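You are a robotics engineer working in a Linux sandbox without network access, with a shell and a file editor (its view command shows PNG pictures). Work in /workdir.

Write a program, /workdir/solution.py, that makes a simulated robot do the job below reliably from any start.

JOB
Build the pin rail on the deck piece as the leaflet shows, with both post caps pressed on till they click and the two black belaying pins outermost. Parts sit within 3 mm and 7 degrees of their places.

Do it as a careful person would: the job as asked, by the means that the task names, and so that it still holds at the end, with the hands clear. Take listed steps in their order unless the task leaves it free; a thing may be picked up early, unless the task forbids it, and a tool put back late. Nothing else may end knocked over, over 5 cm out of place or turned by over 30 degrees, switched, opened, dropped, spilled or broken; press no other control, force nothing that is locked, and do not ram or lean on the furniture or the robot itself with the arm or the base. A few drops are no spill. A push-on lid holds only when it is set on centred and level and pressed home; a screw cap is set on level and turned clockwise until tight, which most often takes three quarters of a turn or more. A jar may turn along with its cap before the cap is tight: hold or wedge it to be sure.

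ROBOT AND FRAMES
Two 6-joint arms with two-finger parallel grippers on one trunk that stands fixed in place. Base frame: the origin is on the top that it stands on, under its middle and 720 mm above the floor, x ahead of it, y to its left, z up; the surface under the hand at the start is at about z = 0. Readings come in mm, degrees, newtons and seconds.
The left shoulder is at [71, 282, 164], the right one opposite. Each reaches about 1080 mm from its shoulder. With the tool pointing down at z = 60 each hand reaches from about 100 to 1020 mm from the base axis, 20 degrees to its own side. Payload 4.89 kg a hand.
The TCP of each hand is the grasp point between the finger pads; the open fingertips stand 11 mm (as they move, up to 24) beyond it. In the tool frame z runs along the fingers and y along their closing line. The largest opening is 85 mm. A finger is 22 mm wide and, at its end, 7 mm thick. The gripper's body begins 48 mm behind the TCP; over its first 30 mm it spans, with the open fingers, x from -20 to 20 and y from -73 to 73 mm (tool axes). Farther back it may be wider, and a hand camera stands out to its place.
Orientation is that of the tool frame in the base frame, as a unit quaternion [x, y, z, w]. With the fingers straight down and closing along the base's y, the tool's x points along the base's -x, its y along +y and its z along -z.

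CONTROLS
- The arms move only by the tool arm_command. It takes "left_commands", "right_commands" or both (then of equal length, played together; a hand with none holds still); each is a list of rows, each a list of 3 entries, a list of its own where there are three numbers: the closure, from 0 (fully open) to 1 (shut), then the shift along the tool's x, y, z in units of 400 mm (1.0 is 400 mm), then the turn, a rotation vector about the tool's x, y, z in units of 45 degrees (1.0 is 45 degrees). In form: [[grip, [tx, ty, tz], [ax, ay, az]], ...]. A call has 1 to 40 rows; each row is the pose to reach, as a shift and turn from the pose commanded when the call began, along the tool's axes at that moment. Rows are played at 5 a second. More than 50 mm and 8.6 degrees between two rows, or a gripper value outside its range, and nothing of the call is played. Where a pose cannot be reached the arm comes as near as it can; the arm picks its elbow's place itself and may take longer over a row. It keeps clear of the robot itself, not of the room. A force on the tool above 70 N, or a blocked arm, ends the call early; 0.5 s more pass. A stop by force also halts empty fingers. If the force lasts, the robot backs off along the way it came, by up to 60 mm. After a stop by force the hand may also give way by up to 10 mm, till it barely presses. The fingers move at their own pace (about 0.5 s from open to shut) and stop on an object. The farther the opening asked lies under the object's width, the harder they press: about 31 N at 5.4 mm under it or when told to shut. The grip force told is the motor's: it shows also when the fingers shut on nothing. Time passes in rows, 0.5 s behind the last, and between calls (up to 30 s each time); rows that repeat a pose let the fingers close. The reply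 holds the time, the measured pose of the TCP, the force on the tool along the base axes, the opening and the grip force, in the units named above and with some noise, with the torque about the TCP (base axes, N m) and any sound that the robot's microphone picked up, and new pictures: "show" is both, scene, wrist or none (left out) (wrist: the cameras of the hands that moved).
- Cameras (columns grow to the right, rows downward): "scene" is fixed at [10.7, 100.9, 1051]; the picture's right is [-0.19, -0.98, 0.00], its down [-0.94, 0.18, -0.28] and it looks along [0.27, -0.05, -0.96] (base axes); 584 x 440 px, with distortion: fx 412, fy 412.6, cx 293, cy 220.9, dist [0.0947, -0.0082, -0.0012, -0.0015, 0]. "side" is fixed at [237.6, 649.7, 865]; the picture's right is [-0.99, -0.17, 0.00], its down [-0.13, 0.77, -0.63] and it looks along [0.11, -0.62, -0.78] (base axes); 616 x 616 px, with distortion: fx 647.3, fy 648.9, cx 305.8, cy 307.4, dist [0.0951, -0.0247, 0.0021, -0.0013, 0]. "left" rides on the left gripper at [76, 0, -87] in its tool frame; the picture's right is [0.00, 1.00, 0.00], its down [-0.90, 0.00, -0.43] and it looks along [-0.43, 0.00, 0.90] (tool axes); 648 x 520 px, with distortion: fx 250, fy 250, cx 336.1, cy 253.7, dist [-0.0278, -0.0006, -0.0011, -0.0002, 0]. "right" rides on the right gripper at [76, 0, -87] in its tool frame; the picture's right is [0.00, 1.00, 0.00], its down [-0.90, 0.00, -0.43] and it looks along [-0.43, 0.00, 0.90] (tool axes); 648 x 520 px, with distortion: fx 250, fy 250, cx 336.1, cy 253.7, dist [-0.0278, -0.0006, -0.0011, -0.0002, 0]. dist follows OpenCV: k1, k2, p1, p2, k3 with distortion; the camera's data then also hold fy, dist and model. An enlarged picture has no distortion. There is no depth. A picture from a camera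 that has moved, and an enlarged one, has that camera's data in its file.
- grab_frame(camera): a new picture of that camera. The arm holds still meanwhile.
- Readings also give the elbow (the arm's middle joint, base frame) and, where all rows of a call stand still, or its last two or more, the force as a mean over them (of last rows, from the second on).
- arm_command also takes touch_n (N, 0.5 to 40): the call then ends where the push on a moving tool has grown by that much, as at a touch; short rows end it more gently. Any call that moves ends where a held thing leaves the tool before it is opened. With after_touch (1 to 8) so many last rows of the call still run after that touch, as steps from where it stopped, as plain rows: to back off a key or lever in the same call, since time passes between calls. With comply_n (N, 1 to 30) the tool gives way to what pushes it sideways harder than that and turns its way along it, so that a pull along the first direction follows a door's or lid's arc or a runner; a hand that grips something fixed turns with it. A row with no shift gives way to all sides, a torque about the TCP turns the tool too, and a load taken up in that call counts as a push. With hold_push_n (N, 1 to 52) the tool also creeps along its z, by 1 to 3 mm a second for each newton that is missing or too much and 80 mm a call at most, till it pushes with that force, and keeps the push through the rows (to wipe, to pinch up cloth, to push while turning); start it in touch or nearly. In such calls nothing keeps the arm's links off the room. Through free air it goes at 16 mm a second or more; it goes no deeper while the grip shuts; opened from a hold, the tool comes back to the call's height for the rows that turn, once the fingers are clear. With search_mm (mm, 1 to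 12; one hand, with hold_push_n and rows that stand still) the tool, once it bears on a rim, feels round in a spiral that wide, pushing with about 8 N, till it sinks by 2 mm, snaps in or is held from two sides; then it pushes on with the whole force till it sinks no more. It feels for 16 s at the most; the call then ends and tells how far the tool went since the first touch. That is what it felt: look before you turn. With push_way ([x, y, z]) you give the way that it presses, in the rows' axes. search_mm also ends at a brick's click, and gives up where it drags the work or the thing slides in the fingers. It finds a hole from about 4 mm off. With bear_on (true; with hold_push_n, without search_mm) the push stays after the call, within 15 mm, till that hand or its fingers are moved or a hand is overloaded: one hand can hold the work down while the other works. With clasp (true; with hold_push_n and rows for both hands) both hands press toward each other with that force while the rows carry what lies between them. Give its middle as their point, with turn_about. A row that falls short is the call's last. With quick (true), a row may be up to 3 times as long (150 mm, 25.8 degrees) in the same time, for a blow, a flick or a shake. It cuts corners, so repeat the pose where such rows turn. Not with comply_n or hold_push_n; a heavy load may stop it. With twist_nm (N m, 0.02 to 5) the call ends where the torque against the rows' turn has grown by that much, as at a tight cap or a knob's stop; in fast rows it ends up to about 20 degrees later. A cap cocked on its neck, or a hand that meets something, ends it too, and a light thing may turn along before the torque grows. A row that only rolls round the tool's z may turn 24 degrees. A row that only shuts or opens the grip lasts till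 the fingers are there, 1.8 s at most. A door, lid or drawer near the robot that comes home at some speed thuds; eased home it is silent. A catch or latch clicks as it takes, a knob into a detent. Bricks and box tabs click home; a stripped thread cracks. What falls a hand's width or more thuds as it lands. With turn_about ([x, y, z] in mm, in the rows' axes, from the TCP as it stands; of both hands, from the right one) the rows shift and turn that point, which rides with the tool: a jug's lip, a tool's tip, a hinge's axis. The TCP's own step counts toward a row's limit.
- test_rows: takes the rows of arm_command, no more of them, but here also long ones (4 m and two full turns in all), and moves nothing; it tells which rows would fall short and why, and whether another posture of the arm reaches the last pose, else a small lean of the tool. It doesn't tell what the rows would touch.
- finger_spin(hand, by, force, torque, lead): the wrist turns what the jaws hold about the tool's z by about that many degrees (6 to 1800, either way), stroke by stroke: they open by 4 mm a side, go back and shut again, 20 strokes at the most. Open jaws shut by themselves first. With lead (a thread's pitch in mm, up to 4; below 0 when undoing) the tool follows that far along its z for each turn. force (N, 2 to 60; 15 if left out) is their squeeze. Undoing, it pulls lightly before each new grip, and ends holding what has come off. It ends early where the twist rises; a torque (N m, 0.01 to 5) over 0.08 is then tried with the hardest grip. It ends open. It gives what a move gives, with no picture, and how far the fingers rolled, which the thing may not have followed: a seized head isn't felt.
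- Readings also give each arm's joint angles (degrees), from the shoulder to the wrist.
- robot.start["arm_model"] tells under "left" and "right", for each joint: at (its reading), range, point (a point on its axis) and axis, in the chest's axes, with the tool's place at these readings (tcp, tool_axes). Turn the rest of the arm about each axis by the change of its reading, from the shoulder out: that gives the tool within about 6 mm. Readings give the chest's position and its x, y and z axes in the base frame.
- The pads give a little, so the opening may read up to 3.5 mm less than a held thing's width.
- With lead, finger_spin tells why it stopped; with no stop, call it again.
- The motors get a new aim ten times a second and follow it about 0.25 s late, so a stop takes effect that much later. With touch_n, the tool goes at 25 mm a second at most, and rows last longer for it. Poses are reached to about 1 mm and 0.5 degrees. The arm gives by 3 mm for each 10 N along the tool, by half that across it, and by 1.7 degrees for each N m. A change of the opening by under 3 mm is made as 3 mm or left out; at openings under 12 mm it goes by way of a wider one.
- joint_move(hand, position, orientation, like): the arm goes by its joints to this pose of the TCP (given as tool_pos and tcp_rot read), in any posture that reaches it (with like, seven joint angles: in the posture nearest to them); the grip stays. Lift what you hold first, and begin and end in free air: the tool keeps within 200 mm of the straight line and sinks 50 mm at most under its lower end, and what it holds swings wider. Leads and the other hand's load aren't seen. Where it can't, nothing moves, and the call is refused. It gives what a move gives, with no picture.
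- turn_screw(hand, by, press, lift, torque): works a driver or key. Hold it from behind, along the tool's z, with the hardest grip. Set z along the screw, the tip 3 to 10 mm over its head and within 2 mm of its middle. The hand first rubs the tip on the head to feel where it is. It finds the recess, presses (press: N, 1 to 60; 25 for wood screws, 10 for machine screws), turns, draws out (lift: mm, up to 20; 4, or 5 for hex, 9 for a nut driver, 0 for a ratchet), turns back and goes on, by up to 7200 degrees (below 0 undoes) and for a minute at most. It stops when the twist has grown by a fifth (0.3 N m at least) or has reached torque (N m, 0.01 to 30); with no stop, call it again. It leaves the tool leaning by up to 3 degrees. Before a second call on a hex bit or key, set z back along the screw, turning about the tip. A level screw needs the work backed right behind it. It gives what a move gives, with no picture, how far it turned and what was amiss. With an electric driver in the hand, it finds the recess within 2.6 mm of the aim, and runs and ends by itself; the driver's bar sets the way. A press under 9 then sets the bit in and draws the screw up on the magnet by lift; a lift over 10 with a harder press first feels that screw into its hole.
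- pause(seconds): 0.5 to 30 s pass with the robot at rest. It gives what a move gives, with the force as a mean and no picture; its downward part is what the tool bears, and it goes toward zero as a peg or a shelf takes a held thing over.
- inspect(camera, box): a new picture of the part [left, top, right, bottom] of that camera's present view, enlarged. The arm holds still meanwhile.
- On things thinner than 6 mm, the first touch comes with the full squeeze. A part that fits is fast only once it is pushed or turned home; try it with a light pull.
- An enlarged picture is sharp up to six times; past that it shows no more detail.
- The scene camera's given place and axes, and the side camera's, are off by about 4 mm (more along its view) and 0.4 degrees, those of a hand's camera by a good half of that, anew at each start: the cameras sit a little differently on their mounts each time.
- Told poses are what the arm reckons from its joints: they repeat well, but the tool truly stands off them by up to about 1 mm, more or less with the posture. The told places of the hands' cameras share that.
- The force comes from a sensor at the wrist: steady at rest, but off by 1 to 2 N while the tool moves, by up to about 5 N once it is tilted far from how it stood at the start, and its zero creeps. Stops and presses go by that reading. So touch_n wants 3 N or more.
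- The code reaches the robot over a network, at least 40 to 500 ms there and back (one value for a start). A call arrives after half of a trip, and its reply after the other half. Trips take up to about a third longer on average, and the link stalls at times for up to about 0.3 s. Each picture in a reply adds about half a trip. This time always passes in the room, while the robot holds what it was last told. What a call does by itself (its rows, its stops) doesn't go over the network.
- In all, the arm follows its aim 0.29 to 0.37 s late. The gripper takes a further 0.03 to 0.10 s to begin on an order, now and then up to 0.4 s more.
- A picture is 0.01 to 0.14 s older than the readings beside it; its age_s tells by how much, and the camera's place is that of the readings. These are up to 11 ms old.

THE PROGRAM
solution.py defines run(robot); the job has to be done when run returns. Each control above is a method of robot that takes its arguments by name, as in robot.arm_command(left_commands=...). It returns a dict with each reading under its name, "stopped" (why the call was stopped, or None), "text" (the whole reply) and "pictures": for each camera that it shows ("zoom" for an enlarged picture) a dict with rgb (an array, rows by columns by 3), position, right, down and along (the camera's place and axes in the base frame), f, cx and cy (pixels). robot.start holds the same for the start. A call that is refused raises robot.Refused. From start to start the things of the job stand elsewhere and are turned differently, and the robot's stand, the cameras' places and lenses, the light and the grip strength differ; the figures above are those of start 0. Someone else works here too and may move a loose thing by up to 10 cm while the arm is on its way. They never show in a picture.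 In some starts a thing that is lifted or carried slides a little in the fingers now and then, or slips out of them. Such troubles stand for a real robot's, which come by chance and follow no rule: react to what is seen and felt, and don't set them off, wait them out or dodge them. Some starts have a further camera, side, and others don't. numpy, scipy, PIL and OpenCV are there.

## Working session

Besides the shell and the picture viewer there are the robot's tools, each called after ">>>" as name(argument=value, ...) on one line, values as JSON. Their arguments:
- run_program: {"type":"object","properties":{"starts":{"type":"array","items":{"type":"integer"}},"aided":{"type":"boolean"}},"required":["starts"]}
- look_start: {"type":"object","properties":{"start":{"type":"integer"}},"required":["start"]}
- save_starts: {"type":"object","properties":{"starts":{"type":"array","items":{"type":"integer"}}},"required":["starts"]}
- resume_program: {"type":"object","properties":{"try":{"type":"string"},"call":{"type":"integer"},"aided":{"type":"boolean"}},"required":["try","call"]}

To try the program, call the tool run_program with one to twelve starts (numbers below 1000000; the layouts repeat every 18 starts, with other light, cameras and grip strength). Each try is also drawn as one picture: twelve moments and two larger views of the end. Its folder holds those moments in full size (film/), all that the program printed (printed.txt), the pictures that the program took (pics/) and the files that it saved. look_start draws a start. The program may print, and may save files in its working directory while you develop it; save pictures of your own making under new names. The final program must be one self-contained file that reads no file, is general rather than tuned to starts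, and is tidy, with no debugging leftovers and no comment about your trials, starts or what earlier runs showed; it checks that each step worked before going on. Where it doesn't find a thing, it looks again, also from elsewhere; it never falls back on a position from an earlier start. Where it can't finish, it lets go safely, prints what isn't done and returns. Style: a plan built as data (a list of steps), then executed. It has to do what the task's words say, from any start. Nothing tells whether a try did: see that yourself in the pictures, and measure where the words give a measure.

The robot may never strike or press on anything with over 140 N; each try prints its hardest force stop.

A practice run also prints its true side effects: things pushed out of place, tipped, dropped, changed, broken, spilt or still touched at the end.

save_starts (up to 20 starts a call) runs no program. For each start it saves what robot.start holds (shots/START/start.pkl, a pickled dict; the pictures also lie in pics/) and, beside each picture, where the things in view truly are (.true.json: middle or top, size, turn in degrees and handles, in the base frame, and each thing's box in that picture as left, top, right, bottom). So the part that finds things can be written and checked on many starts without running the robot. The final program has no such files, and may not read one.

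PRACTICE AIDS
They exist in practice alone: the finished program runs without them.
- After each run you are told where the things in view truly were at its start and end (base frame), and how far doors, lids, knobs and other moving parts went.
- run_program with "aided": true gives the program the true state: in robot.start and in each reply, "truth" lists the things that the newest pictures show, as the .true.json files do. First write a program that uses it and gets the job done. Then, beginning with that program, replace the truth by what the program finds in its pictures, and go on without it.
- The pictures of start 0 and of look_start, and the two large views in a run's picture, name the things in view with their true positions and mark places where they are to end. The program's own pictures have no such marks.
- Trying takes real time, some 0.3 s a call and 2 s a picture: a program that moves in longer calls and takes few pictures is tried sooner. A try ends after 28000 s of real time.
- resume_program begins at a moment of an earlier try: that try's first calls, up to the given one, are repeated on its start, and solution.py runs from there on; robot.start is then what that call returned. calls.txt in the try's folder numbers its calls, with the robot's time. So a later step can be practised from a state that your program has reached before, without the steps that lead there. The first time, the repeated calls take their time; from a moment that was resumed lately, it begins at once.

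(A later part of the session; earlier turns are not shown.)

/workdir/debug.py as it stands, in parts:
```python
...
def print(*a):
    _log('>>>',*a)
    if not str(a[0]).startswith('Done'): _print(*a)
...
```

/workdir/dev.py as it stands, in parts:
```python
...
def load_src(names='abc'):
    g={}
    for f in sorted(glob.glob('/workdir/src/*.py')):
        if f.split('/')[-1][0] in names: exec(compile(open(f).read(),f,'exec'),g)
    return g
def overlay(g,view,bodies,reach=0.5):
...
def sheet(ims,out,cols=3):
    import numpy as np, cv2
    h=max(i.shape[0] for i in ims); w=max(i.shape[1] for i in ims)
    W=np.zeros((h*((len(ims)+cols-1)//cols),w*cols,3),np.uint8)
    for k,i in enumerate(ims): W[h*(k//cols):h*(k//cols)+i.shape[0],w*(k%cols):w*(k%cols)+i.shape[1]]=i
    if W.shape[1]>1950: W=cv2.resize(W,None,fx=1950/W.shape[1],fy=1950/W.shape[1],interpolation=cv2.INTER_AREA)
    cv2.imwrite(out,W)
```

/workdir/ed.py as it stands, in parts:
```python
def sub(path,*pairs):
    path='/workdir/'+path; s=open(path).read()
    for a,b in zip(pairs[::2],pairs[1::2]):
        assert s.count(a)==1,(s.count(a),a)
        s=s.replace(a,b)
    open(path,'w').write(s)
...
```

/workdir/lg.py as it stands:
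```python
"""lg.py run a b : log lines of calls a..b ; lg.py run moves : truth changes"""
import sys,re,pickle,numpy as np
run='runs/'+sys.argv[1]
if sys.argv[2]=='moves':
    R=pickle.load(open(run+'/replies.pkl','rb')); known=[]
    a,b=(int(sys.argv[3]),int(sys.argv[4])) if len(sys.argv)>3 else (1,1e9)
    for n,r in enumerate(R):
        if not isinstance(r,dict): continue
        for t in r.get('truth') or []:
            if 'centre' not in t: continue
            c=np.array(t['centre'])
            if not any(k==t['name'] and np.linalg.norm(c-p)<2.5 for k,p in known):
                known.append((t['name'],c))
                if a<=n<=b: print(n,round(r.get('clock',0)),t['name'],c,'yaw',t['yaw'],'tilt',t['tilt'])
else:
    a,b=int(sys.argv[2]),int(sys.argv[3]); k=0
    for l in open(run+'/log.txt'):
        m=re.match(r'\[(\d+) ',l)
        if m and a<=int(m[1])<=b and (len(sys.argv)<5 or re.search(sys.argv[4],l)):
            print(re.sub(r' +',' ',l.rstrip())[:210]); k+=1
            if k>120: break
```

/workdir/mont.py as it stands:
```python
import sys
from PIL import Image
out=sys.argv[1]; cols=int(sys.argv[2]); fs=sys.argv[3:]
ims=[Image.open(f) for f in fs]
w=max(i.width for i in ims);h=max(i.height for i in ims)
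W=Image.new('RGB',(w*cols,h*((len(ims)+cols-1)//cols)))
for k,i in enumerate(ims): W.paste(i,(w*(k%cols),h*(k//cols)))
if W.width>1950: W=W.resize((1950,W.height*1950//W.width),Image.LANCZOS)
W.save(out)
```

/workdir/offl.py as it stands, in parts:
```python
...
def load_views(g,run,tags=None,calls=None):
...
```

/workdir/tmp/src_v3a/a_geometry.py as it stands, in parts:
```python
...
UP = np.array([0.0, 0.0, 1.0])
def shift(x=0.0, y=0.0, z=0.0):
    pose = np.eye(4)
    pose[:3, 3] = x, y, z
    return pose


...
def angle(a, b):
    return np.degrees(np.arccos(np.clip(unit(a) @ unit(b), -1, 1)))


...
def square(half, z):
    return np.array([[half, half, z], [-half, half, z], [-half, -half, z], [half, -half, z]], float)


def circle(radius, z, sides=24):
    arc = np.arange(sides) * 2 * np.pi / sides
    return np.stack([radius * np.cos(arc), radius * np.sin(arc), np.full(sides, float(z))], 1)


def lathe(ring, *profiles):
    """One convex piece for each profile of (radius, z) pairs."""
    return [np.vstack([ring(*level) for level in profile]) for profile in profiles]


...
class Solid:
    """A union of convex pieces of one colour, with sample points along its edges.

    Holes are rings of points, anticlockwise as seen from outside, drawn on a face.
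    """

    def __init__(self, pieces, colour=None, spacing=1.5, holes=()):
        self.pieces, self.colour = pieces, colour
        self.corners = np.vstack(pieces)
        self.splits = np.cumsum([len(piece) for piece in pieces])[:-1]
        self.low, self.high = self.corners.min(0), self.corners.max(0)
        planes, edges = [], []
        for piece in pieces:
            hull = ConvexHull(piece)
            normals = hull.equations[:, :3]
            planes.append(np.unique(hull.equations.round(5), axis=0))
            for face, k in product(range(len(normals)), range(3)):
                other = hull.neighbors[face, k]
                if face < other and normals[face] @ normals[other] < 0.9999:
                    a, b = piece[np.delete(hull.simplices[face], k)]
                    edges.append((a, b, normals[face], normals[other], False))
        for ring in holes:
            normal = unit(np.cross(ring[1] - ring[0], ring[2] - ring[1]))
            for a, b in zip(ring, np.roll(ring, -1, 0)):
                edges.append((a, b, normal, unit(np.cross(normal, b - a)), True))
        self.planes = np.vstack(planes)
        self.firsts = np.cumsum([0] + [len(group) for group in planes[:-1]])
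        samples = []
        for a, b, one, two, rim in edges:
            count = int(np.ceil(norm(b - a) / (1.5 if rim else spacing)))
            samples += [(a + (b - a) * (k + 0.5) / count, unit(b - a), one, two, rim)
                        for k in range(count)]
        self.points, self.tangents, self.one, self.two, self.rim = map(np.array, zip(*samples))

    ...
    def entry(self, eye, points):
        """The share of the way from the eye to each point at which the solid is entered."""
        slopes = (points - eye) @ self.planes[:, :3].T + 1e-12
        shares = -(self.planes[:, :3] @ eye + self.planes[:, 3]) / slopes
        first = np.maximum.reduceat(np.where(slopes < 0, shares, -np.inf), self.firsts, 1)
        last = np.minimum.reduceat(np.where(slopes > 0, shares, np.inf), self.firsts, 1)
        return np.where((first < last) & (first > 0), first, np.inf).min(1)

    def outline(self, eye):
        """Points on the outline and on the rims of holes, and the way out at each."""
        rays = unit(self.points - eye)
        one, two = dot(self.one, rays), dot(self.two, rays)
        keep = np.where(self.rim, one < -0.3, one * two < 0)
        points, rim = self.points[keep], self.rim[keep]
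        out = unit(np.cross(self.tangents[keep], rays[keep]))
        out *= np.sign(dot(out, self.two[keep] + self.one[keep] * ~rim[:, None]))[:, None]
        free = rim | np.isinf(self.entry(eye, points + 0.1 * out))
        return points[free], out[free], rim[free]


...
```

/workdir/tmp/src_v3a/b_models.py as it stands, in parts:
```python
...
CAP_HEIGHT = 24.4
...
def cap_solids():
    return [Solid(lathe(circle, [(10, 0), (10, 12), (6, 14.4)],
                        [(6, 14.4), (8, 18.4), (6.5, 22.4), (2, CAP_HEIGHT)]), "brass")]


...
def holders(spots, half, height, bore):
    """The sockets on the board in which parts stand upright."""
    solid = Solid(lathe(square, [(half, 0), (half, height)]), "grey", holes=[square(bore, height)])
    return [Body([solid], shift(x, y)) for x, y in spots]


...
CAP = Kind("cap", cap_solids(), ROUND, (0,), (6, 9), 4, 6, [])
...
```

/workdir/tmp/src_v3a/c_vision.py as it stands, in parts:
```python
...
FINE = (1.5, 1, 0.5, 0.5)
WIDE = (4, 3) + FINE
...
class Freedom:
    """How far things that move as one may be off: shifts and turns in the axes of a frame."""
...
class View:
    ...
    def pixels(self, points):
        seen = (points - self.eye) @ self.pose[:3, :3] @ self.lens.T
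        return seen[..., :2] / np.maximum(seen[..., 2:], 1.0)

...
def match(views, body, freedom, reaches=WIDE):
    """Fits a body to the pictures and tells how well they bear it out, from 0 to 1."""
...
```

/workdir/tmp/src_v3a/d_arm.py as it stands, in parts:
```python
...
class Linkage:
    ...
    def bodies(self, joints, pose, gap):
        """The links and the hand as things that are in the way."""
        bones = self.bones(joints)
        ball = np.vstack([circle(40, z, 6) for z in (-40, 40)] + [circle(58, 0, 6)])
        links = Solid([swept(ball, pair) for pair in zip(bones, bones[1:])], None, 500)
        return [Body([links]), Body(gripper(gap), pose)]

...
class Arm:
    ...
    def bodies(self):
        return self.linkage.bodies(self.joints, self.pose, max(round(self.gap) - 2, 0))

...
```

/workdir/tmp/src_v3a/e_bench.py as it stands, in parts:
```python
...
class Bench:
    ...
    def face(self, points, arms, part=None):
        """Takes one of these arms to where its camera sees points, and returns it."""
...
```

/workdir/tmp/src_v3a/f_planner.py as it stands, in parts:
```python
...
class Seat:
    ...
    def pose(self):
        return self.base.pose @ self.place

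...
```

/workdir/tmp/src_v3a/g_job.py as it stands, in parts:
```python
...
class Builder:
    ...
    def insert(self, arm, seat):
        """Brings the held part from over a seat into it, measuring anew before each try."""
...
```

```bash
cd /workdir; ls runs | tail -12; cat dev.py | head -40
```

```text
014_start5
015_start5
016_start5
017_start5
018_start0
018_start1
018_start15
018_start17
018_start3
018_start5
018_start6
018_start7
import pickle, glob, sys, time
def load_src(names='abc'):
    g={}
    for f in sorted(glob.glob('/workdir/src/*.py')):
        if f.split('/')[-1][0] in names: exec(compile(open(f).read(),f,'exec'),g)
    return g
def overlay(g,view,bodies,reach=0.5):
    import numpy as np, cv2
    im=np.uint8(255*(np.clip(view.rgb,0,255)/255)**.75)[...,::-1].copy()
    for b in bodies:
        for s in b.solids:
            if not s.colour: continue
            p,o,d=g['find_edges'](view,b,s,reach)
            if not len(p): continue
            tol=2.5*np.hypot(.12,.5*view.grain(p))
            for q,e,t in zip(view.pixels(p),d,tol):
                cv2.circle(im,(int(q[0]*16),int(q[1]*16)),14,(0,255,0) if abs(e)<t else (255,0,255),-1,cv2.LINE_AA,4)
    return im
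def sheet(ims,out,cols=3):
    import numpy as np, cv2
    h=max(i.shape[0] for i in ims); w=max(i.shape[1] for i in ims)
    W=np.zeros((h*((len(ims)+cols-1)//cols),w*cols,3),np.uint8)
    for k,i in enumerate(ims): W[h*(k//cols):h*(k//cols)+i.shape[0],w*(k%cols):w*(k%cols)+i.shape[1]]=i
    if W.shape[1]>1950: W=cv2.resize(W,None,fx=1950/W.shape[1],fy=1950/W.shape[1],interpolation=cv2.INTER_AREA)
    cv2.imwrite(out,W)
```

```bash
cd /workdir && python3 lg.py 018_start17 125 210 'MOVE|held|track|hover|>>>|locate|misfit|face' | head -70; python3 lg.py 018_start17 moves 120 210 | head -30
```

```text
[128 247s] face left 0.3s [321. 50. 17.] from [215. 51. 382.] lean 8
[132 254s] face left 0.2s [325. 54. 20.] from [485. 146. 317.] lean 28
[136 262s] face left 0.2s [325. 54. 20.] from [242. 6. 356.] lean 10
[137 262s] locate rail [325. 54. 20.] 3.8s [325.3 49.9 17. ] [325.3 49.9 17. ] z[ 0.01 -1. 0. ] x[ 0.02 -0. -1. ] q 0.98 fill 0.93 err [ 0.3 -0.1 1. ]
[139 262s] MOVE rail 1.2s SEAT left tool [324.9 49.9 35.4] z[ 0.02 -0. -1. ] x[-0.01 1. -0. ] grip [-18.8 0. -0. ] z[1. 0. 0.] x[ 0. 0. -1.] 26 46 back [-0.02 -0. 1. ]
[142 275s] track rail 0.2s q 1.00 fill 0.90 [324.8 49.8 16.9] err [-0.2 -0.2 0.9] inhand [ 0.15 -0.71 78.57] [-57.3 0.12 0.03]
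[152 305s] hover 0.9s [231.3 50.5 167.8] z[ 0.01 -0.01 -1. ] x[-0.01 -1. 0.01] lean 1
[153 305s] held rail 0.4s q 0.55 fill 0.74 [230.9 43.1 143.6] err [ 0.9 92.1 -5.4] inhand [ 7.49 0.51 24.51] [-57.27 -0.04 1.8 ]
[157 317s] face right 0.3s [231. 50. 148.] from [493. 50. 332.] lean 27
[158 317s] held2 rail 0.8s q 0.64 fill 0.62 [230.9 7.3 149.2] err [ 0.9 56.3 0.2] inhand [43.34 0.19 19.17] [-57.3 -0.17 0.08]
[166 346s] hover 0.8s [229.9 7.2 167.8] z[ 0.02 -0. -1. ] x[-0.01 1. -0. ] lean 1
[167 346s] held rail 0.4s q 0.73 fill 0.61 [230.2 50.2 149.4] err [ 0.2 -55.8 1.4] inhand [43.29 0.11 18.75] [-57.29 -0.24 -0.35]
[171 356s] face right 0.3s [231. 50. 147.] from [458. -81. 331.] lean 28
[172 356s] held2 rail 0.7s q 0.58 fill 0.69 [230.4 80. 148. ] err [ 0.4 -27. 0. ] inhand [73.09 0.41 20.01] [-57.29 -0.32 0.14]
[177 369s] hover 0.2s [230.8 -23.1 169.3] z[-0.02 -0. -1. ] x[-0. 1. -0.] lean 1
[181 381s] misfit lower rail [ 1.28 -7.1 ] q 0.51
[182 381s] misfit shows_at rail [0.77 4.48] q 0.55
[184 385s] held rail 0.5s q 0.68 fill 0.64 [230. 47.1 159.7] err [ -0. -27.9 -4.3] inhand [69.72 0.15 7.38] [-56.57 -0.07 9.08]
[189 397s] face right 0.4s [231. 51. 147.] from [493. 51. 330.] lean 27
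[190 397s] held2 rail 0.8s q 0.67 fill 0.69 [230.1 47.1 159.7] err [ 0.1 -27.9 -4.3] inhand [69.71 0.25 7.32] [-56.51 -0.08 9.48]
[196 413s] hover 0.5s [230.9 -18. 168.2] z[-0.03 -0.17 -0.99] x[-0. 0.99 -0.17] lean 10
[197 413s] held rail 0.4s q 0.90 fill 0.85 [230.6 77.1 148.1] err [ 0.6 -0.9 -0.9] inhand [97.1 0.27 3.84] [-56.59 -0.08 8.96]
[203 424s] face right 0.4s [231. 49. 148.] from [458. -81. 332.] lean 28
[204 424s] held2 rail 0.6s q 0.99 fill 0.89 [230.6 77.4 148.8] err [ 0.6 -0.6 -0.2] inhand [97.31 0.26 3.08] [-56.55 -0.06 9.2 ]
[209 436s] hover 0.1s [230.8 -46.4 167.4] z[-0.03 -0.16 -0.99] x[-0.01 0.99 -0.16] lean 10
120 224 pin rail [289.  48. 184.] yaw -146.0 tilt 10
121 230 pin rail [321.  50.  84.] yaw -90.0 tilt 2
122 231 pin rail [320.  49.  57.] yaw -90.0 tilt 2
123 235 pin rail [321.  50.  16.] yaw -90.0 tilt 2
124 237 pin rail [325.  50.  17.] yaw -90.0 tilt 0
144 280 pin rail [326. 149.  16.] yaw -90.0 tilt 0
147 286 pin rail [323. 149.  60.] yaw -90.0 tilt 1
150 294 pin rail [223. 115. 167.] yaw -42.0 tilt 1
151 300 pin rail [177. -10. 167.] yaw 36.0 tilt 0
152 305 pin rail [230. -49. 149.] yaw 89.0 tilt 1
164 336 pin rail [139.  -2. 148.] yaw 21.0 tilt 1
165 342 pin rail [177.  98. 147.] yaw -57.0 tilt 1
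166 346 pin rail [230. 106. 148.] yaw -90.0 tilt 1
177 369 pin rail [230.  76. 150.] yaw -90.0 tilt 1
178 371 pin rail [230.  76. 133.] yaw -90.0 tilt 1
181 381 pin rail [230.  76. 116.] yaw -90.0 tilt 10
183 385 pin rail [230.  75. 164.] yaw -90.0 tilt 9
209 436 pin rail [230.  49. 148.] yaw -90.0 tilt 2
210 438 pin rail [231.  50. 131.] yaw -90.0 tilt 1
```

```bash
cd /workdir && python3 lg.py 018_start17 222 400 'MOVE|held|track|hover|>>>|locate|misfit' | head -70; python3 lg.py 018_start17 moves 222 400 | grep cap | head -50
```

```text
[222 452s] MOVE cap 1.9s SEAT left tool [254.1 307. 37.8] z[-0.25 0. -0.97] x[-0.97 -0. 0.25] grip [ 5.2 0. 28.5] z[-0.26 0. -0.97] x[-0.97 0. 0.26] 20 40 back [ 0. -0. 1.]
[225 463s] track cap 0.2s q 0.90 fill 0.92 [249.7 306.9 21.5] err [ 0.7 -0.1 0.5] inhand [-17.34 -0.66 87.71] [ 14.6 0.34 -55.4 ]
[234 484s] hover 0.5s [236.4 -54.8 171.7] z[-0.27 -0. -0.96] x[-0.96 -0. 0.27] lean 16
[235 484s] held cap 0.4s q 0.88 fill 1.00 [232.3 -55. 148.7] err [ 2.3 -0. -6.3] inhand [-10.6 0. 32.25] [ 40.39 0.21 -40.64]
[240 495s] held2 cap 0.8s q 0.73 fill 0.93 [231.2 -55.1 154.6] err [ 1.2 -0.1 -0.4] inhand [-5.58 -0.08 28.7 ] [ 29.5 0.12 -49.12]
[240 495s] >>> Trouble with 'set the right cap': the hand has no room for the cap as it is held
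[247 514s] hover 0.7s [325. -4.7 82.5] z[-0.17 -0. -0.99] x[-0.99 -0. 0.17] lean 10
[263 544s] locate cap [321. -5. 20.] 0.9s [321.6 -5.1 21.3] [322. -2. 9.5] z[-0.03 -0.26 0.97] x[-0.24 -0.94 -0.26] q 0.89 fill 0.95 err [ 0.6 -0.1 0.3]
[265 544s] MOVE cap 0.8s SEAT left tool [321.1 -9.5 39.9] z[ 0.03 0.26 -0.97] x[-0.97 0.24 0.03] grip [-0. -0. 29.1] z[ 0. 0. -1.] x[-0. -1. -0.] 20 40 back [-0.06 -0.25 0.97]
[268 553s] track cap 0.2s q 0.39 fill 0.96 [321.7 -6. 23.5] err [ 0.7 -1. 2.5] inhand [-2.87 -0.47 88.78] [ -0.22 0.27 -57.29]
[276 570s] hover 0.5s [230.4 -53.6 171.4] z[-0. 0. -1.] x[-1. 0.01 0. ] lean 0
[277 570s] held cap 0.4s q 0.83 fill 0.99 [223.7 -52.7 163. ] err [-7.3 0.3 12. ] inhand [-1.29 0.69 17.45] [ 38.19 0.5 -42.71]
[277 570s] misfit measure cap [15.19 12.24] q 0.35
[282 582s] held2 cap 0.7s q 0.70 fill 0.91 [233.4 -52. 152.1] err [2.4 1. 1.1] inhand [-7.63 1.36 30.49] [ 22.3 0.98 -52.77]
[288 598s] hover 0.5s [235.7 -56.1 173.4] z[-0.39 0.01 -0.92] x[-0.92 0. 0.39] lean 23
[289 598s] held cap 0.5s q 0.68 fill 0.97 [226.8 -54.6 163.6] err [-1.2 0.4 8.6] inhand [ 2.29 0.6 24.58] [ 10.77 3.87 -56.14]
[297 606s] held2 cap 0.8s q 0.75 fill 0.98 [228.9 -54.9 154.7] err [ 0.9 0.1 -0.3] inhand [-1.79 -0.55 32.07] [ 4.88 7.48 -56.6 ]
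[302 618s] hover 0.4s [232.4 -57.2 174.3] z[-0.09 0.13 -0.99] x[-1. -0.01 0.09] lean 9
[303 618s] held cap 0.4s q 0.79 fill 1.00 [230.9 -54.2 155.9] err [ 0.9 -0.2 0.9] inhand [-1.15 -1.35 31.12] [ 4.74 10.13 -56.19]
[308 628s] held2 cap 0.7s q 0.94 fill 0.96 [231.5 -54.2 155. ] err [ 1.5 -0.2 0. ] inhand [-0.92 -1.85 31.88] [ 0.73 11.88 -56.05]
[314 642s] hover 0.4s [230. -58.4 173.2] z[-0.01 0.2 -0.98] x[-1. -0. 0.01] lean 12
[315 642s] held cap 0.4s q 0.95 fill 1.00 [230.5 -53.7 153.9] err [0.5 0.3 0.9] inhand [-0.86 -1.98 31.9 ] [ 0.5 12.5 -55.91]
[319 648s] held2 cap 0.7s q 0.95 fill 0.99 [230.7 -53.7 153.6] err [0.7 0.3 0.6] inhand [-1.1 -2.02 32.2 ] [ 0.73 12.74 -55.86]
[323 656s] hover 0.1s [230. -59.4 173.9] z[-0.01 0.22 -0.98] x[-1. 0. 0.01] lean 13
[327 665s] misfit lower cap [ 0.63 -0.86] q 0.95
[328 665s] misfit shows_at cap [ 0.34 -0.86] q 0.98
[331 669s] misfit shows_at cap [ 0.1 -0.91] q 0.90
[331 669s] >>> Done: set the right cap
[334 669s] MOVE cap 1.3s SEAT left tool [121. 213.5 37.8] z[-0.22 0.12 -0.97] x[-0.85 0.46 0.25] grip [ 4.5 -2.6 28.5] z[-0.22 0.13 -0.97] x[-0.84 0.48 0.26] 20 40 back [-0. -0. 1.]
[337 678s] track cap 0.2s q 0.97 fill 0.99 [116.5 215.7 21.5] err [ 0.5 -0.3 0.5] inhand [-18.97 -1.1 88.64] [ 15.31 0.03 -55.21]
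[345 695s] hover 0.5s [236.7 152.5 169.8] z[-0.26 -0. -0.97] x[-0.97 0.01 0.26] lean 15
[346 695s] held cap 0.4s q 0.93 fill 1.00 [232.9 152.3 148.2] err [ 2.9 0.3 -4.8] inhand [-9.93 -0.17 31.04] [ 39.99 0.69 -41.02]
[351 706s] held2 cap 0.7s q 0.78 fill 0.92 [231.7 152.1 153.9] err [1.7 0.1 0.9] inhand [-4.57 -0.39 27.82] [ 27.24 0.85 -50.4 ]
[351 706s] >>> Trouble with 'set the left cap': the hand has no room for the cap as it is held
[358 725s] hover 0.7s [324.3 -4.9 81.1] z[-0.13 -0. -0.99] x[-0.99 -0.01 0.13] lean 7
[374 756s] locate cap [321. -5. 20.] 0.9s [320.8 -4.7 21.6] [320.7 -4.6 9.4] z[ 0. -0.01 1. ] x[ 1. -0.01 -0. ] q 0.92 fill 0.98 err [-0.2 0.3 0.6]
[376 756s] MOVE cap 0.7s SEAT left tool [320.8 -4.9 35.3] z[-0. 0.01 -1. ] x[-1. 0.01 0. ] grip [-0. 0. 26.1] z[ 0. 0. -1.] x[-1. 0. -0.] 20 40 back [-0. -0.01 1. ]
[379 764s] track cap 0.2s q 0.87 fill 1.00 [321.6 -5. 21.3] err [0.6 0. 0.3] inhand [-0.68 0.45 86.33] [ -0.16 0.2 -57.3 ]
[387 781s] hover 0.5s [231.3 153.6 167.9] z[-0.01 -0. -1. ] x[-1. -0.01 0.01] lean 0
[388 781s] held cap 0.4s q 0.96 fill 0.99 [231.2 153.5 153.9] err [1.2 0.5 0.9] inhand [ 0.24 0.02 26.66] [ 0.63 -0.09 -57.29]
[388 781s] misfit measure cap [ 0.19 -0.29] q 0.84
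[389 781s] hover 0.0s [231.6 153.6 168.4] z[-0.01 -0. -1. ] x[-1. -0.01 0.01] lean 0
[391 788s] misfit lower cap [ 0.69 -1.3 ] q 0.84
[392 788s] misfit shows_at cap [ 0.49 -0.56] q 0.96
[395 793s] misfit shows_at cap [ 0.03 -0.88] q 0.97
[395 793s] >>> Done: set the left cap
[399 798s] misfit shows_at cap [0.07 0.72] q 0.95
230 474 post cap [248. 306.  65.] yaw -45.0 tilt 0
233 482 post cap [258.  -4. 152.] yaw -45.0 tilt 0
234 484 post cap [230. -55. 155.] yaw -45.0 tilt 1
247 514 post cap [320.  -5.  65.] yaw -45.0 tilt 5
248 518 post cap [321.  -5.  22.] yaw -45.0 tilt 3
273 564 post cap [319. -15.  64.] yaw -38.0 tilt 2
276 570 post cap [230. -53. 151.] yaw -24.0 tilt 13
324 658 post cap [230. -55. 137.] yaw -24.0 tilt 1
327 665 post cap [230. -55. 128.] yaw -23.0 tilt 1
342 689 post cap [115. 216.  66.] yaw 103.0 tilt 0
345 695 post cap [230. 152. 153.] yaw 130.0 tilt 0
390 785 post cap [230. 153. 138.] yaw 132.0 tilt 0
391 788 post cap [231. 153. 128.] yaw 132.0 tilt 0
```

```bash
cd /workdir && cd runs/018_start17 && ls o*_{235,240,259,263,268,277,282,346,351}_{held*,locate,track}.jpg 2>/dev/null; python3 ../../mont.py /workdir/tmp/m.jpg 4 $(ls o*_{235,240,259,263,268,277,282,346,351}_{held*,locate,track}.jpg 2>/dev/null | head -12)
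```

```text
o059_235_held.jpg
o062_235_held2.jpg
o063_240_held2.jpg
o066_263_locate.jpg
o067_268_track.jpg
o068_277_held.jpg
o071_277_held2.jpg
o072_282_held2.jpg
o093_346_held.jpg
o096_346_held2.jpg
o097_351_held2.jpg
```

View /workdir/tmp/m.jpg

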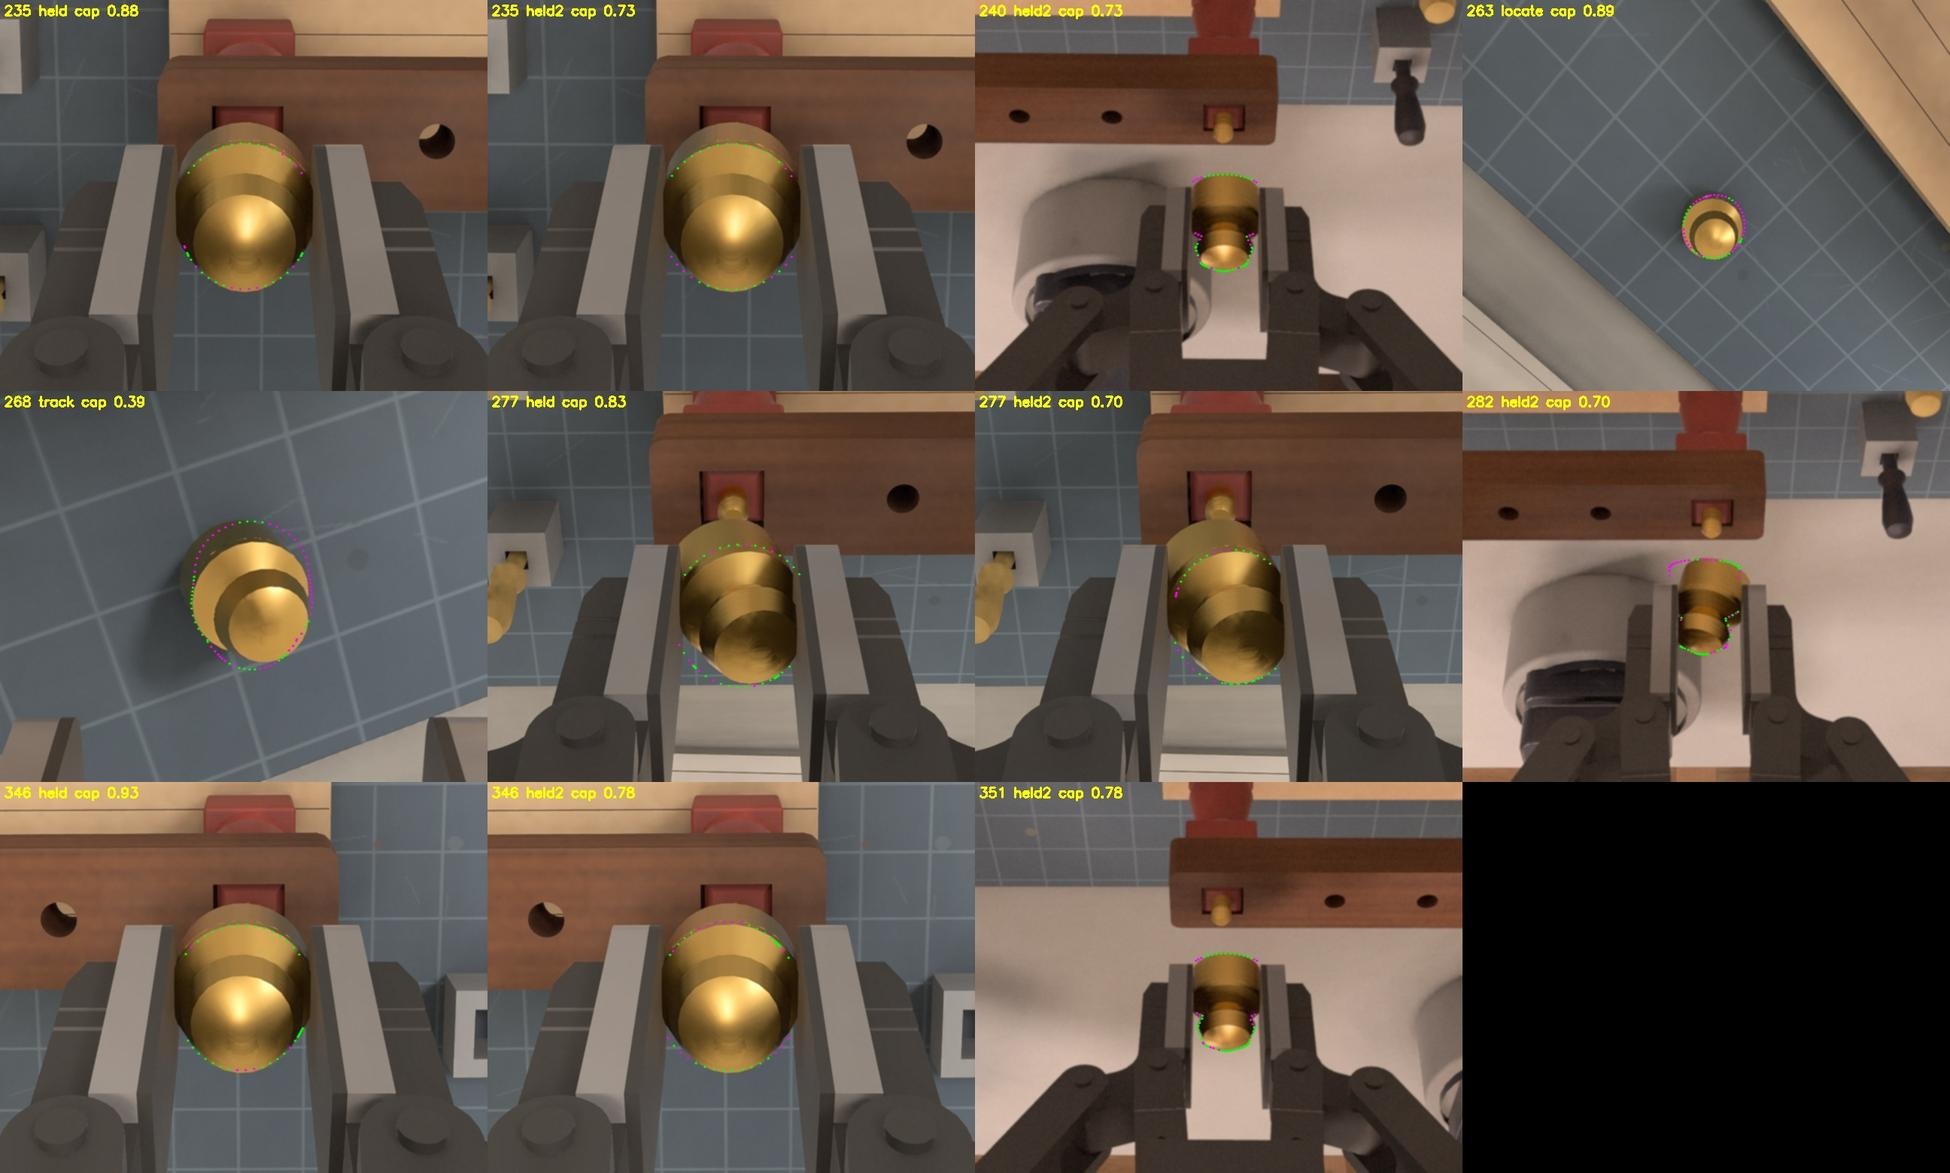

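```bash
cd /workdir && cat tmp/t_locate.py; python3 - <<'E'
from ed import *
sub('src/a_geometry.py',
'''    Holes are rings of points, anticlockwise as seen from outside, drawn on a face.
''','''    Rims are rings of points, anticlockwise as seen from outside: the edges of holes, and ridges.
''',
'spacing=1.5, holes=()','spacing=1.5, rims=()',
'for ring in holes:','for ring in rims:',
'"""Points on the outline and on the rims of holes, and the way out at each."""','"""Points on the outline and on the rims, and the way out at each."""',
'''        free = rim | np.isinf(self.entry(eye, points + 0.1 * out))
''','''        free = self.entry(eye, points + 0.1 * out) >= np.where(rim, 0.995, np.inf)
''')
sub('src/b_models.py',
'''    return [Solid(lathe(circle, [(10, 0), (10, 12), (6, 14.4)],
                        [(6, 14.4), (8, 18.4), (6.5, 22.4), (2, CAP_HEIGHT)]), "brass")]
''','''    shoulder, belly, crown = ridges = (10, 12), (8, 18.4), (6.5, 22.4)
    pieces = lathe(circle, [(10, 0), shoulder, (6, 14.4)],
                   [(6, 14.4), belly, crown, (2, CAP_HEIGHT)])
    return [Solid(pieces, "brass", rims=[circle(*ridge) for ridge in ridges])]
''','holes=[square(bore, height)]','rims=[square(bore, height)]')
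E
cat > tmp/t_cap.py <<'E'
import sys; sys.path.insert(0,'/workdir')
from offl import *
g=load_src('abc'); globals().update({k:v for k,v in g.items() if not k.startswith('__')})
np.set_printoptions(precision=2,suppress=True,linewidth=200)
ims=[]
for run in sys.argv[1:]:
  for v in load_views(g,'runs/'+run,['held cap','track cap']):
    t=min((t for t in v.truth if t['name']=='post cap'),key=lambda t:norm(np.array(t['centre'])-v.bodies[0].centre))
    b=min((p for p in v.parts if p.kind is CAP),key=lambda p:norm(np.array(t['centre'])-p.centre)); prior=getattr(b,'prior',b.pose)
    out=[]
    for sched in (WIDE,FINE):
        b.pose=prior
        q=match([v],b,Freedom(v.hand[0]@shift(z=12),2,.5,2,1,3,1) if 'held' in v.tag else Freedom(shift(*b.centre),4,4,.7,.7,.7,3),sched)
        out.append(f'q {q:.2f} err {b.centre-t["centre"]} tilt {angle(b.pose[:3,2],UP):.0f}')
    print(run,v.n,v.tag,'true tilt',t['tilt'],*out)
    im=overlay(g,v,[b]); c=v.pixels(b.centre).astype(int).clip(150,v.size-150); ims.append(cv2.resize(im[c[1]-150:c[1]+150,c[0]-150:c[0]+150],None,fx=1.3,fy=1.3))
sheet(ims[:15],'tmp/m.jpg',5)
E
python3 tmp/t_cap.py 018_start17 018_start3 018_start{0,1,5,6,7,15} | cut -c1-170
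```

```text
import sys; sys.path.insert(0,'/workdir')
from offl import *
import re
g=load_src('abc'); globals().update({k:v for k,v in g.items() if not k.startswith('__')})
np.set_printoptions(precision=1,suppress=True,linewidth=200)
K={k.name:k for k in (POST,RAIL,CAP,WOODEN_PIN,BLACK_PIN)}; TN={'post':'bitt post','rail':'pin rail','cap':'post cap','wooden pin':'wooden belaying pin','black pin':'iron belaying pin'}
ims=[]; E={}
for run in sorted(sum([glob.glob('runs/'+p) for p in sys.argv[1:]],[])):
    V=list(load_views(g,run,['locate'])); nears={int(m[1]):np.array(m[2].split(),float) for m in re.finditer(r'\[(\d+) \d+s\] locate [a-z ]+\[([^\]]*)\]',open(run+'/log.txt').read())}
    seen=[]
    for a,b in zip(V[::2],V[1::2]):
        k=K[' '.join(a.tag.split()[1:-1])]; near=nears[b.n]
        if any(norm(a.eye-x)<15 and norm(b.eye-y)<15 for x,y in seen): continue
        seen.append((a.eye,b.eye))
        t=time.time(); p=locate([a,b],k,near); t=time.time()-t
        T=[x for x in a.truth+b.truth if x['name']==TN[k.name] and all(norm(q.centre-x['centre'])>5 for q in a.parts)]
        T=T and min(T,key=lambda x:norm(x['centre']-(p.centre if p else near)))
        if p and T:
            e=p.centre-T['centre']; q=match([a,b],p.at(p.pose),Freedom(p.pose,.1,.1,.1,.1,.1,.1),FINE)
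            tilt=angle(p.pose[:3,0 if k is RAIL else 2],UP); dt=min(abs(tilt-T['tilt']),abs(180-tilt-T['tilt'])) if k is RAIL else tilt-T['tilt']
            E.setdefault(k.name,[]).append([*e,dt,q*10,t]); bad=norm(e)>2.2 or abs(dt)>5
        else: bad=bool(p) or bool(T and norm(T['centre']-near)<60)
        if bad: print(run[5:],b.n,k.name,near,(e,round(dt),round(q,2)) if p and T else (p and p.centre),T and (T['centre'],T['tilt'])); ims+=[overlay(g,v,[p] if p else []) for v in (a,b)]
for k,e in E.items(): print(k,len(e),'mean',np.mean(e,0),'sd',np.std(e,0),'min q',np.min(e,0)[4].round(1))
if ims: sheet(ims[:12],'tmp/m.jpg',4)
018_start17 225 track cap 0.90 true tilt 0 q 0.96 err [ 0.89 -0.1   0.08] tilt 0 q 0.95 err [ 0.89 -0.11  0.08] tilt 0
018_start17 235 held cap 0.88 true tilt 1 q 0.67 err [ 2.36 -0.02 -1.92] tilt 4 q 0.90 err [ 0.83 -0.07 -0.13] tilt 1
018_start17 268 track cap 0.39 true tilt 0 q 0.32 err [ 0.08 -0.67  2.88] tilt 15 q 0.29 err [-0.16  0.    2.69] tilt 15
018_start17 277 held cap 0.83 true tilt 13 q 0.59 err [-1.07  0.96  2.2 ] tilt 3 q 0.51 err [-0.72 -0.54  2.05] tilt 1
018_start17 289 held cap 0.68 true tilt 25 q 0.42 err [2.51 0.89 0.18] tilt 4 q 0.46 err [ 3.52  0.9  -2.  ] tilt 1
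018_start17 303 held cap 0.79 true tilt 7 q 0.87 err [1.17 0.01 0.49] tilt 5 q 0.87 err [1.16 0.03 0.51] tilt 5
018_start17 315 held cap 0.95 true tilt 2 q 0.91 err [0.39 0.3  0.9 ] tilt 1 q 0.91 err [0.39 0.29 0.9 ] tilt 1
018_start17 337 track cap 0.97 true tilt 0 q 0.95 err [ 0.61 -0.35  0.29] tilt 0 q 0.95 err [ 0.61 -0.35  0.29] tilt 0
018_start17 346 held cap 0.93 true tilt 0 q 0.68 err [ 3.28  0.26 -1.4 ] tilt 6 q 0.90 err [1.38 0.27 0.85] tilt 0
018_start17 379 track cap 0.87 true tilt 0 q 0.95 err [0.46 0.04 0.55] tilt 0 q 0.95 err [0.46 0.04 0.55] tilt 0
018_start17 388 held cap 0.96 true tilt 0 q 0.89 err [0.85 0.52 1.31] tilt 1 q 0.89 err [0.86 0.52 1.31] tilt 1
018_start3 122 track cap 0.93 true tilt 0 q 0.98 err [-0.18  0.13  0.21] tilt 0 q 0.98 err [-0.18  0.13  0.21] tilt 0
018_start3 153 track cap 0.96 true tilt 0 q 0.97 err [ 0.   -0.39  0.35] tilt 0 q 0.98 err [ 0.01 -0.39  0.35] tilt 0
018_start3 184 track cap 0.90 true tilt 0 q 0.95 err [ 0.37 -0.07  0.17] tilt 0 q 0.95 err [ 0.37 -0.06  0.19] tilt 0
018_start3 194 held cap 0.88 true tilt 0 q 0.69 err [ 1.81  0.12 -1.96] tilt 4 q 0.93 err [0.11 0.16 0.19] tilt 1
018_start3 233 track cap 0.93 true tilt 0 q 0.97 err [0.16 0.58 0.51] tilt 0 q 0.97 err [0.18 0.58 0.48] tilt 0
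018_start3 242 held cap 1.00 true tilt 0 q 0.85 err [-0.12  0.33 -0.18] tilt 0 q 0.85 err [-0.13  0.33 -0.17] tilt 0
018_start3 254 track cap 0.98 true tilt 90 q 0.98 err [0.05 0.1  0.46] tilt 89 q 0.98 err [0.05 0.1  0.46] tilt 89
018_start3 287 track cap 0.86 true tilt 90 q 0.86 err [-0.37 -0.11  0.23] tilt 89 q 0.86 err [-0.37 -0.1   0.22] tilt 89
018_start3 313 track cap 0.88 true tilt 0 q 0.95 err [-0.18 -0.08  0.3 ] tilt 0 q 0.95 err [-0.19 -0.09  0.32] tilt 0
018_start3 323 held cap 0.93 true tilt 0 q 0.95 err [-0.33  0.33  0.84] tilt 0 q 0.95 err [-0.33  0.33  0.84] tilt 0
018_start0 194 track cap 0.89 true tilt 0 q 0.96 err [0.26 0.26 0.6 ] tilt 0 q 0.95 err [0.23 0.27 0.68] tilt 0
018_start0 204 held cap 0.93 true tilt 0 q 0.88 err [0.78 0.81 0.48] tilt 0 q 0.88 err [0.78 0.81 0.48] tilt 0
018_start0 216 track cap 0.98 true tilt 0 q 0.98 err [-0.54 -0.02  0.27] tilt 1 q 0.98 err [-0.54 -0.03  0.27] tilt 1
018_start0 226 held cap 0.98 true tilt 1 q 0.92 err [-0.47  0.73  0.11] tilt 1 q 0.93 err [-0.47  0.73  0.11] tilt 1
018_start1 128 track cap 0.89 true tilt 0 q 0.97 err [0.3  0.06 0.6 ] tilt 0 q 0.97 err [0.3  0.06 0.6 ] tilt 0
018_start1 138 held cap 0.91 true tilt 1 q 0.89 err [-0.18 -0.21  1.08] tilt 1 q 0.89 err [-0.19 -0.21  1.08] tilt 1
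018_start1 151 track cap 0.87 true tilt 0 q 0.94 err [0.25 0.02 0.49] tilt 0 q 0.95 err [0.25 0.02 0.49] tilt 0
018_start1 160 held cap 0.96 true tilt 1 q 0.91 err [0.44 0.05 0.72] tilt 1 q 0.90 err [0.44 0.05 0.72] tilt 1
018_start5 127 track cap 0.89 true tilt 0 q 0.94 err [-0.01  0.22  0.69] tilt 0 q 0.94 err [-0.01  0.22  0.69] tilt 0
018_start5 137 held cap 0.98 true tilt 0 q 0.89 err [ 0.3  -0.13  0.38] tilt 0 q 0.89 err [ 0.3  -0.13  0.38] tilt 0
018_start5 151 track cap 0.89 true tilt 105 q 0.89 err [0.22 0.33 0.66] tilt 105 q 0.90 err [0.22 0.35 0.69] tilt 105
018_start5 183 track cap 0.92 true tilt 105 q 0.82 err [ 0.68 -0.29  0.36] tilt 105 q 0.82 err [ 0.67 -0.29  0.37] tilt 105
018_start5 215 track cap 0.91 true tilt 0 q 0.96 err [-0.47 -0.03  0.45] tilt 0 q 0.97 err [-0.47 -0.03  0.45] tilt 0
018_start5 240 track cap 0.96 true tilt 0 q 0.89 err [-0.57 -0.28  0.52] tilt 2 q 0.89 err [-0.55 -0.28  0.5 ] tilt 2
018_start5 249 held cap 0.98 true tilt 2 q 0.88 err [ 0.25  0.38 -0.  ] tilt 2 q 0.88 err [0.25 0.38 0.  ] tilt 2
018_start6 134 track cap 0.91 true tilt 0 q 0.95 err [-0.9  -0.48  0.2 ] tilt 0 q 0.95 err [-0.9  -0.48  0.19] tilt 0
018_start6 144 held cap 0.93 true tilt 0 q 0.85 err [-0.92 -0.65 -0.22] tilt 0 q 0.84 err [-0.92 -0.65 -0.22] tilt 0
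018_start6 156 track cap 0.85 true tilt 90 q 0.85 err [ 0.36 -0.9  -0.11] tilt 90 q 0.85 err [ 0.36 -0.9  -0.11] tilt 90
018_start6 187 track cap 0.88 true tilt 0 q 0.96 err [-0.8  -0.4   0.23] tilt 0 q 0.95 err [-0.81 -0.4   0.25] tilt 0
018_start6 196 held cap 0.93 true tilt 0 q 0.82 err [-0.36 -0.53 -0.09] tilt 0 q 0.83 err [-0.38 -0.53 -0.08] tilt 0
018_start7 125 track cap 0.87 true tilt 0 q 0.95 err [-0.51 -0.74  0.27] tilt 0 q 0.95 err [-0.51 -0.74  0.27] tilt 0
018_start7 135 held cap 0.96 true tilt 0 q 0.82 err [-0.26 -0.86 -0.78] tilt 0 q 0.82 err [-0.26 -0.86 -0.79] tilt 0
018_start7 150 track cap 0.94 true tilt 105 q 0.86 err [-0.22 -0.78  0.69] tilt 105 q 0.86 err [-0.22 -0.78  0.69] tilt 105
018_start7 181 track cap 0.80 true tilt 0 q 0.91 err [-0.65 -0.3   0.2 ] tilt 0 q 0.91 err [-0.65 -0.3   0.2 ] tilt 0
018_start7 209 track cap 0.91 true tilt 106 q 0.91 err [-1.07 -1.52  0.49] tilt 106 q 0.91 err [-1.07 -1.52  0.5 ] tilt 106
018_start7 245 track cap 0.87 true tilt 0 q 0.95 err [-1.26 -0.81  0.13] tilt 0 q 0.95 err [-1.26 -0.81  0.14] tilt 0
018_start7 254 held cap 0.96 true tilt 0 q 0.82 err [ 0.28 -0.66  0.33] tilt 0 q 0.82 err [ 0.28 -0.66  0.33] tilt 0
018_start15 124 track cap 0.94 true tilt 0 q 0.97 err [ 0.46 -1.17  0.61] tilt 1 q 0.97 err [ 0.46 -1.17  0.62] tilt 1
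018_start15 135 held cap 0.93 true tilt 1 q 0.90 err [ 0.1  -0.41  0.08] tilt 0 q 0.92 err [ 0.08 -0.41  0.1 ] tilt 0
018_start15 159 track cap 0.00 true tilt 0 q 0.00 err [-67.47 -48.32   0.41] tilt 1 q 0.00 err [-70.04 -47.54   0.41] tilt 1
018_start15 176 track cap 0.92 true tilt 0 q 0.93 err [ 0.21 -0.18  0.29] tilt 0 q 0.93 err [ 0.21 -0.18  0.3 ] tilt 0
018_start15 185 held cap 0.98 true tilt 0 q 0.83 err [0.68 0.   0.12] tilt 1 q 0.83 err [0.68 0.   0.13] tilt 1
```

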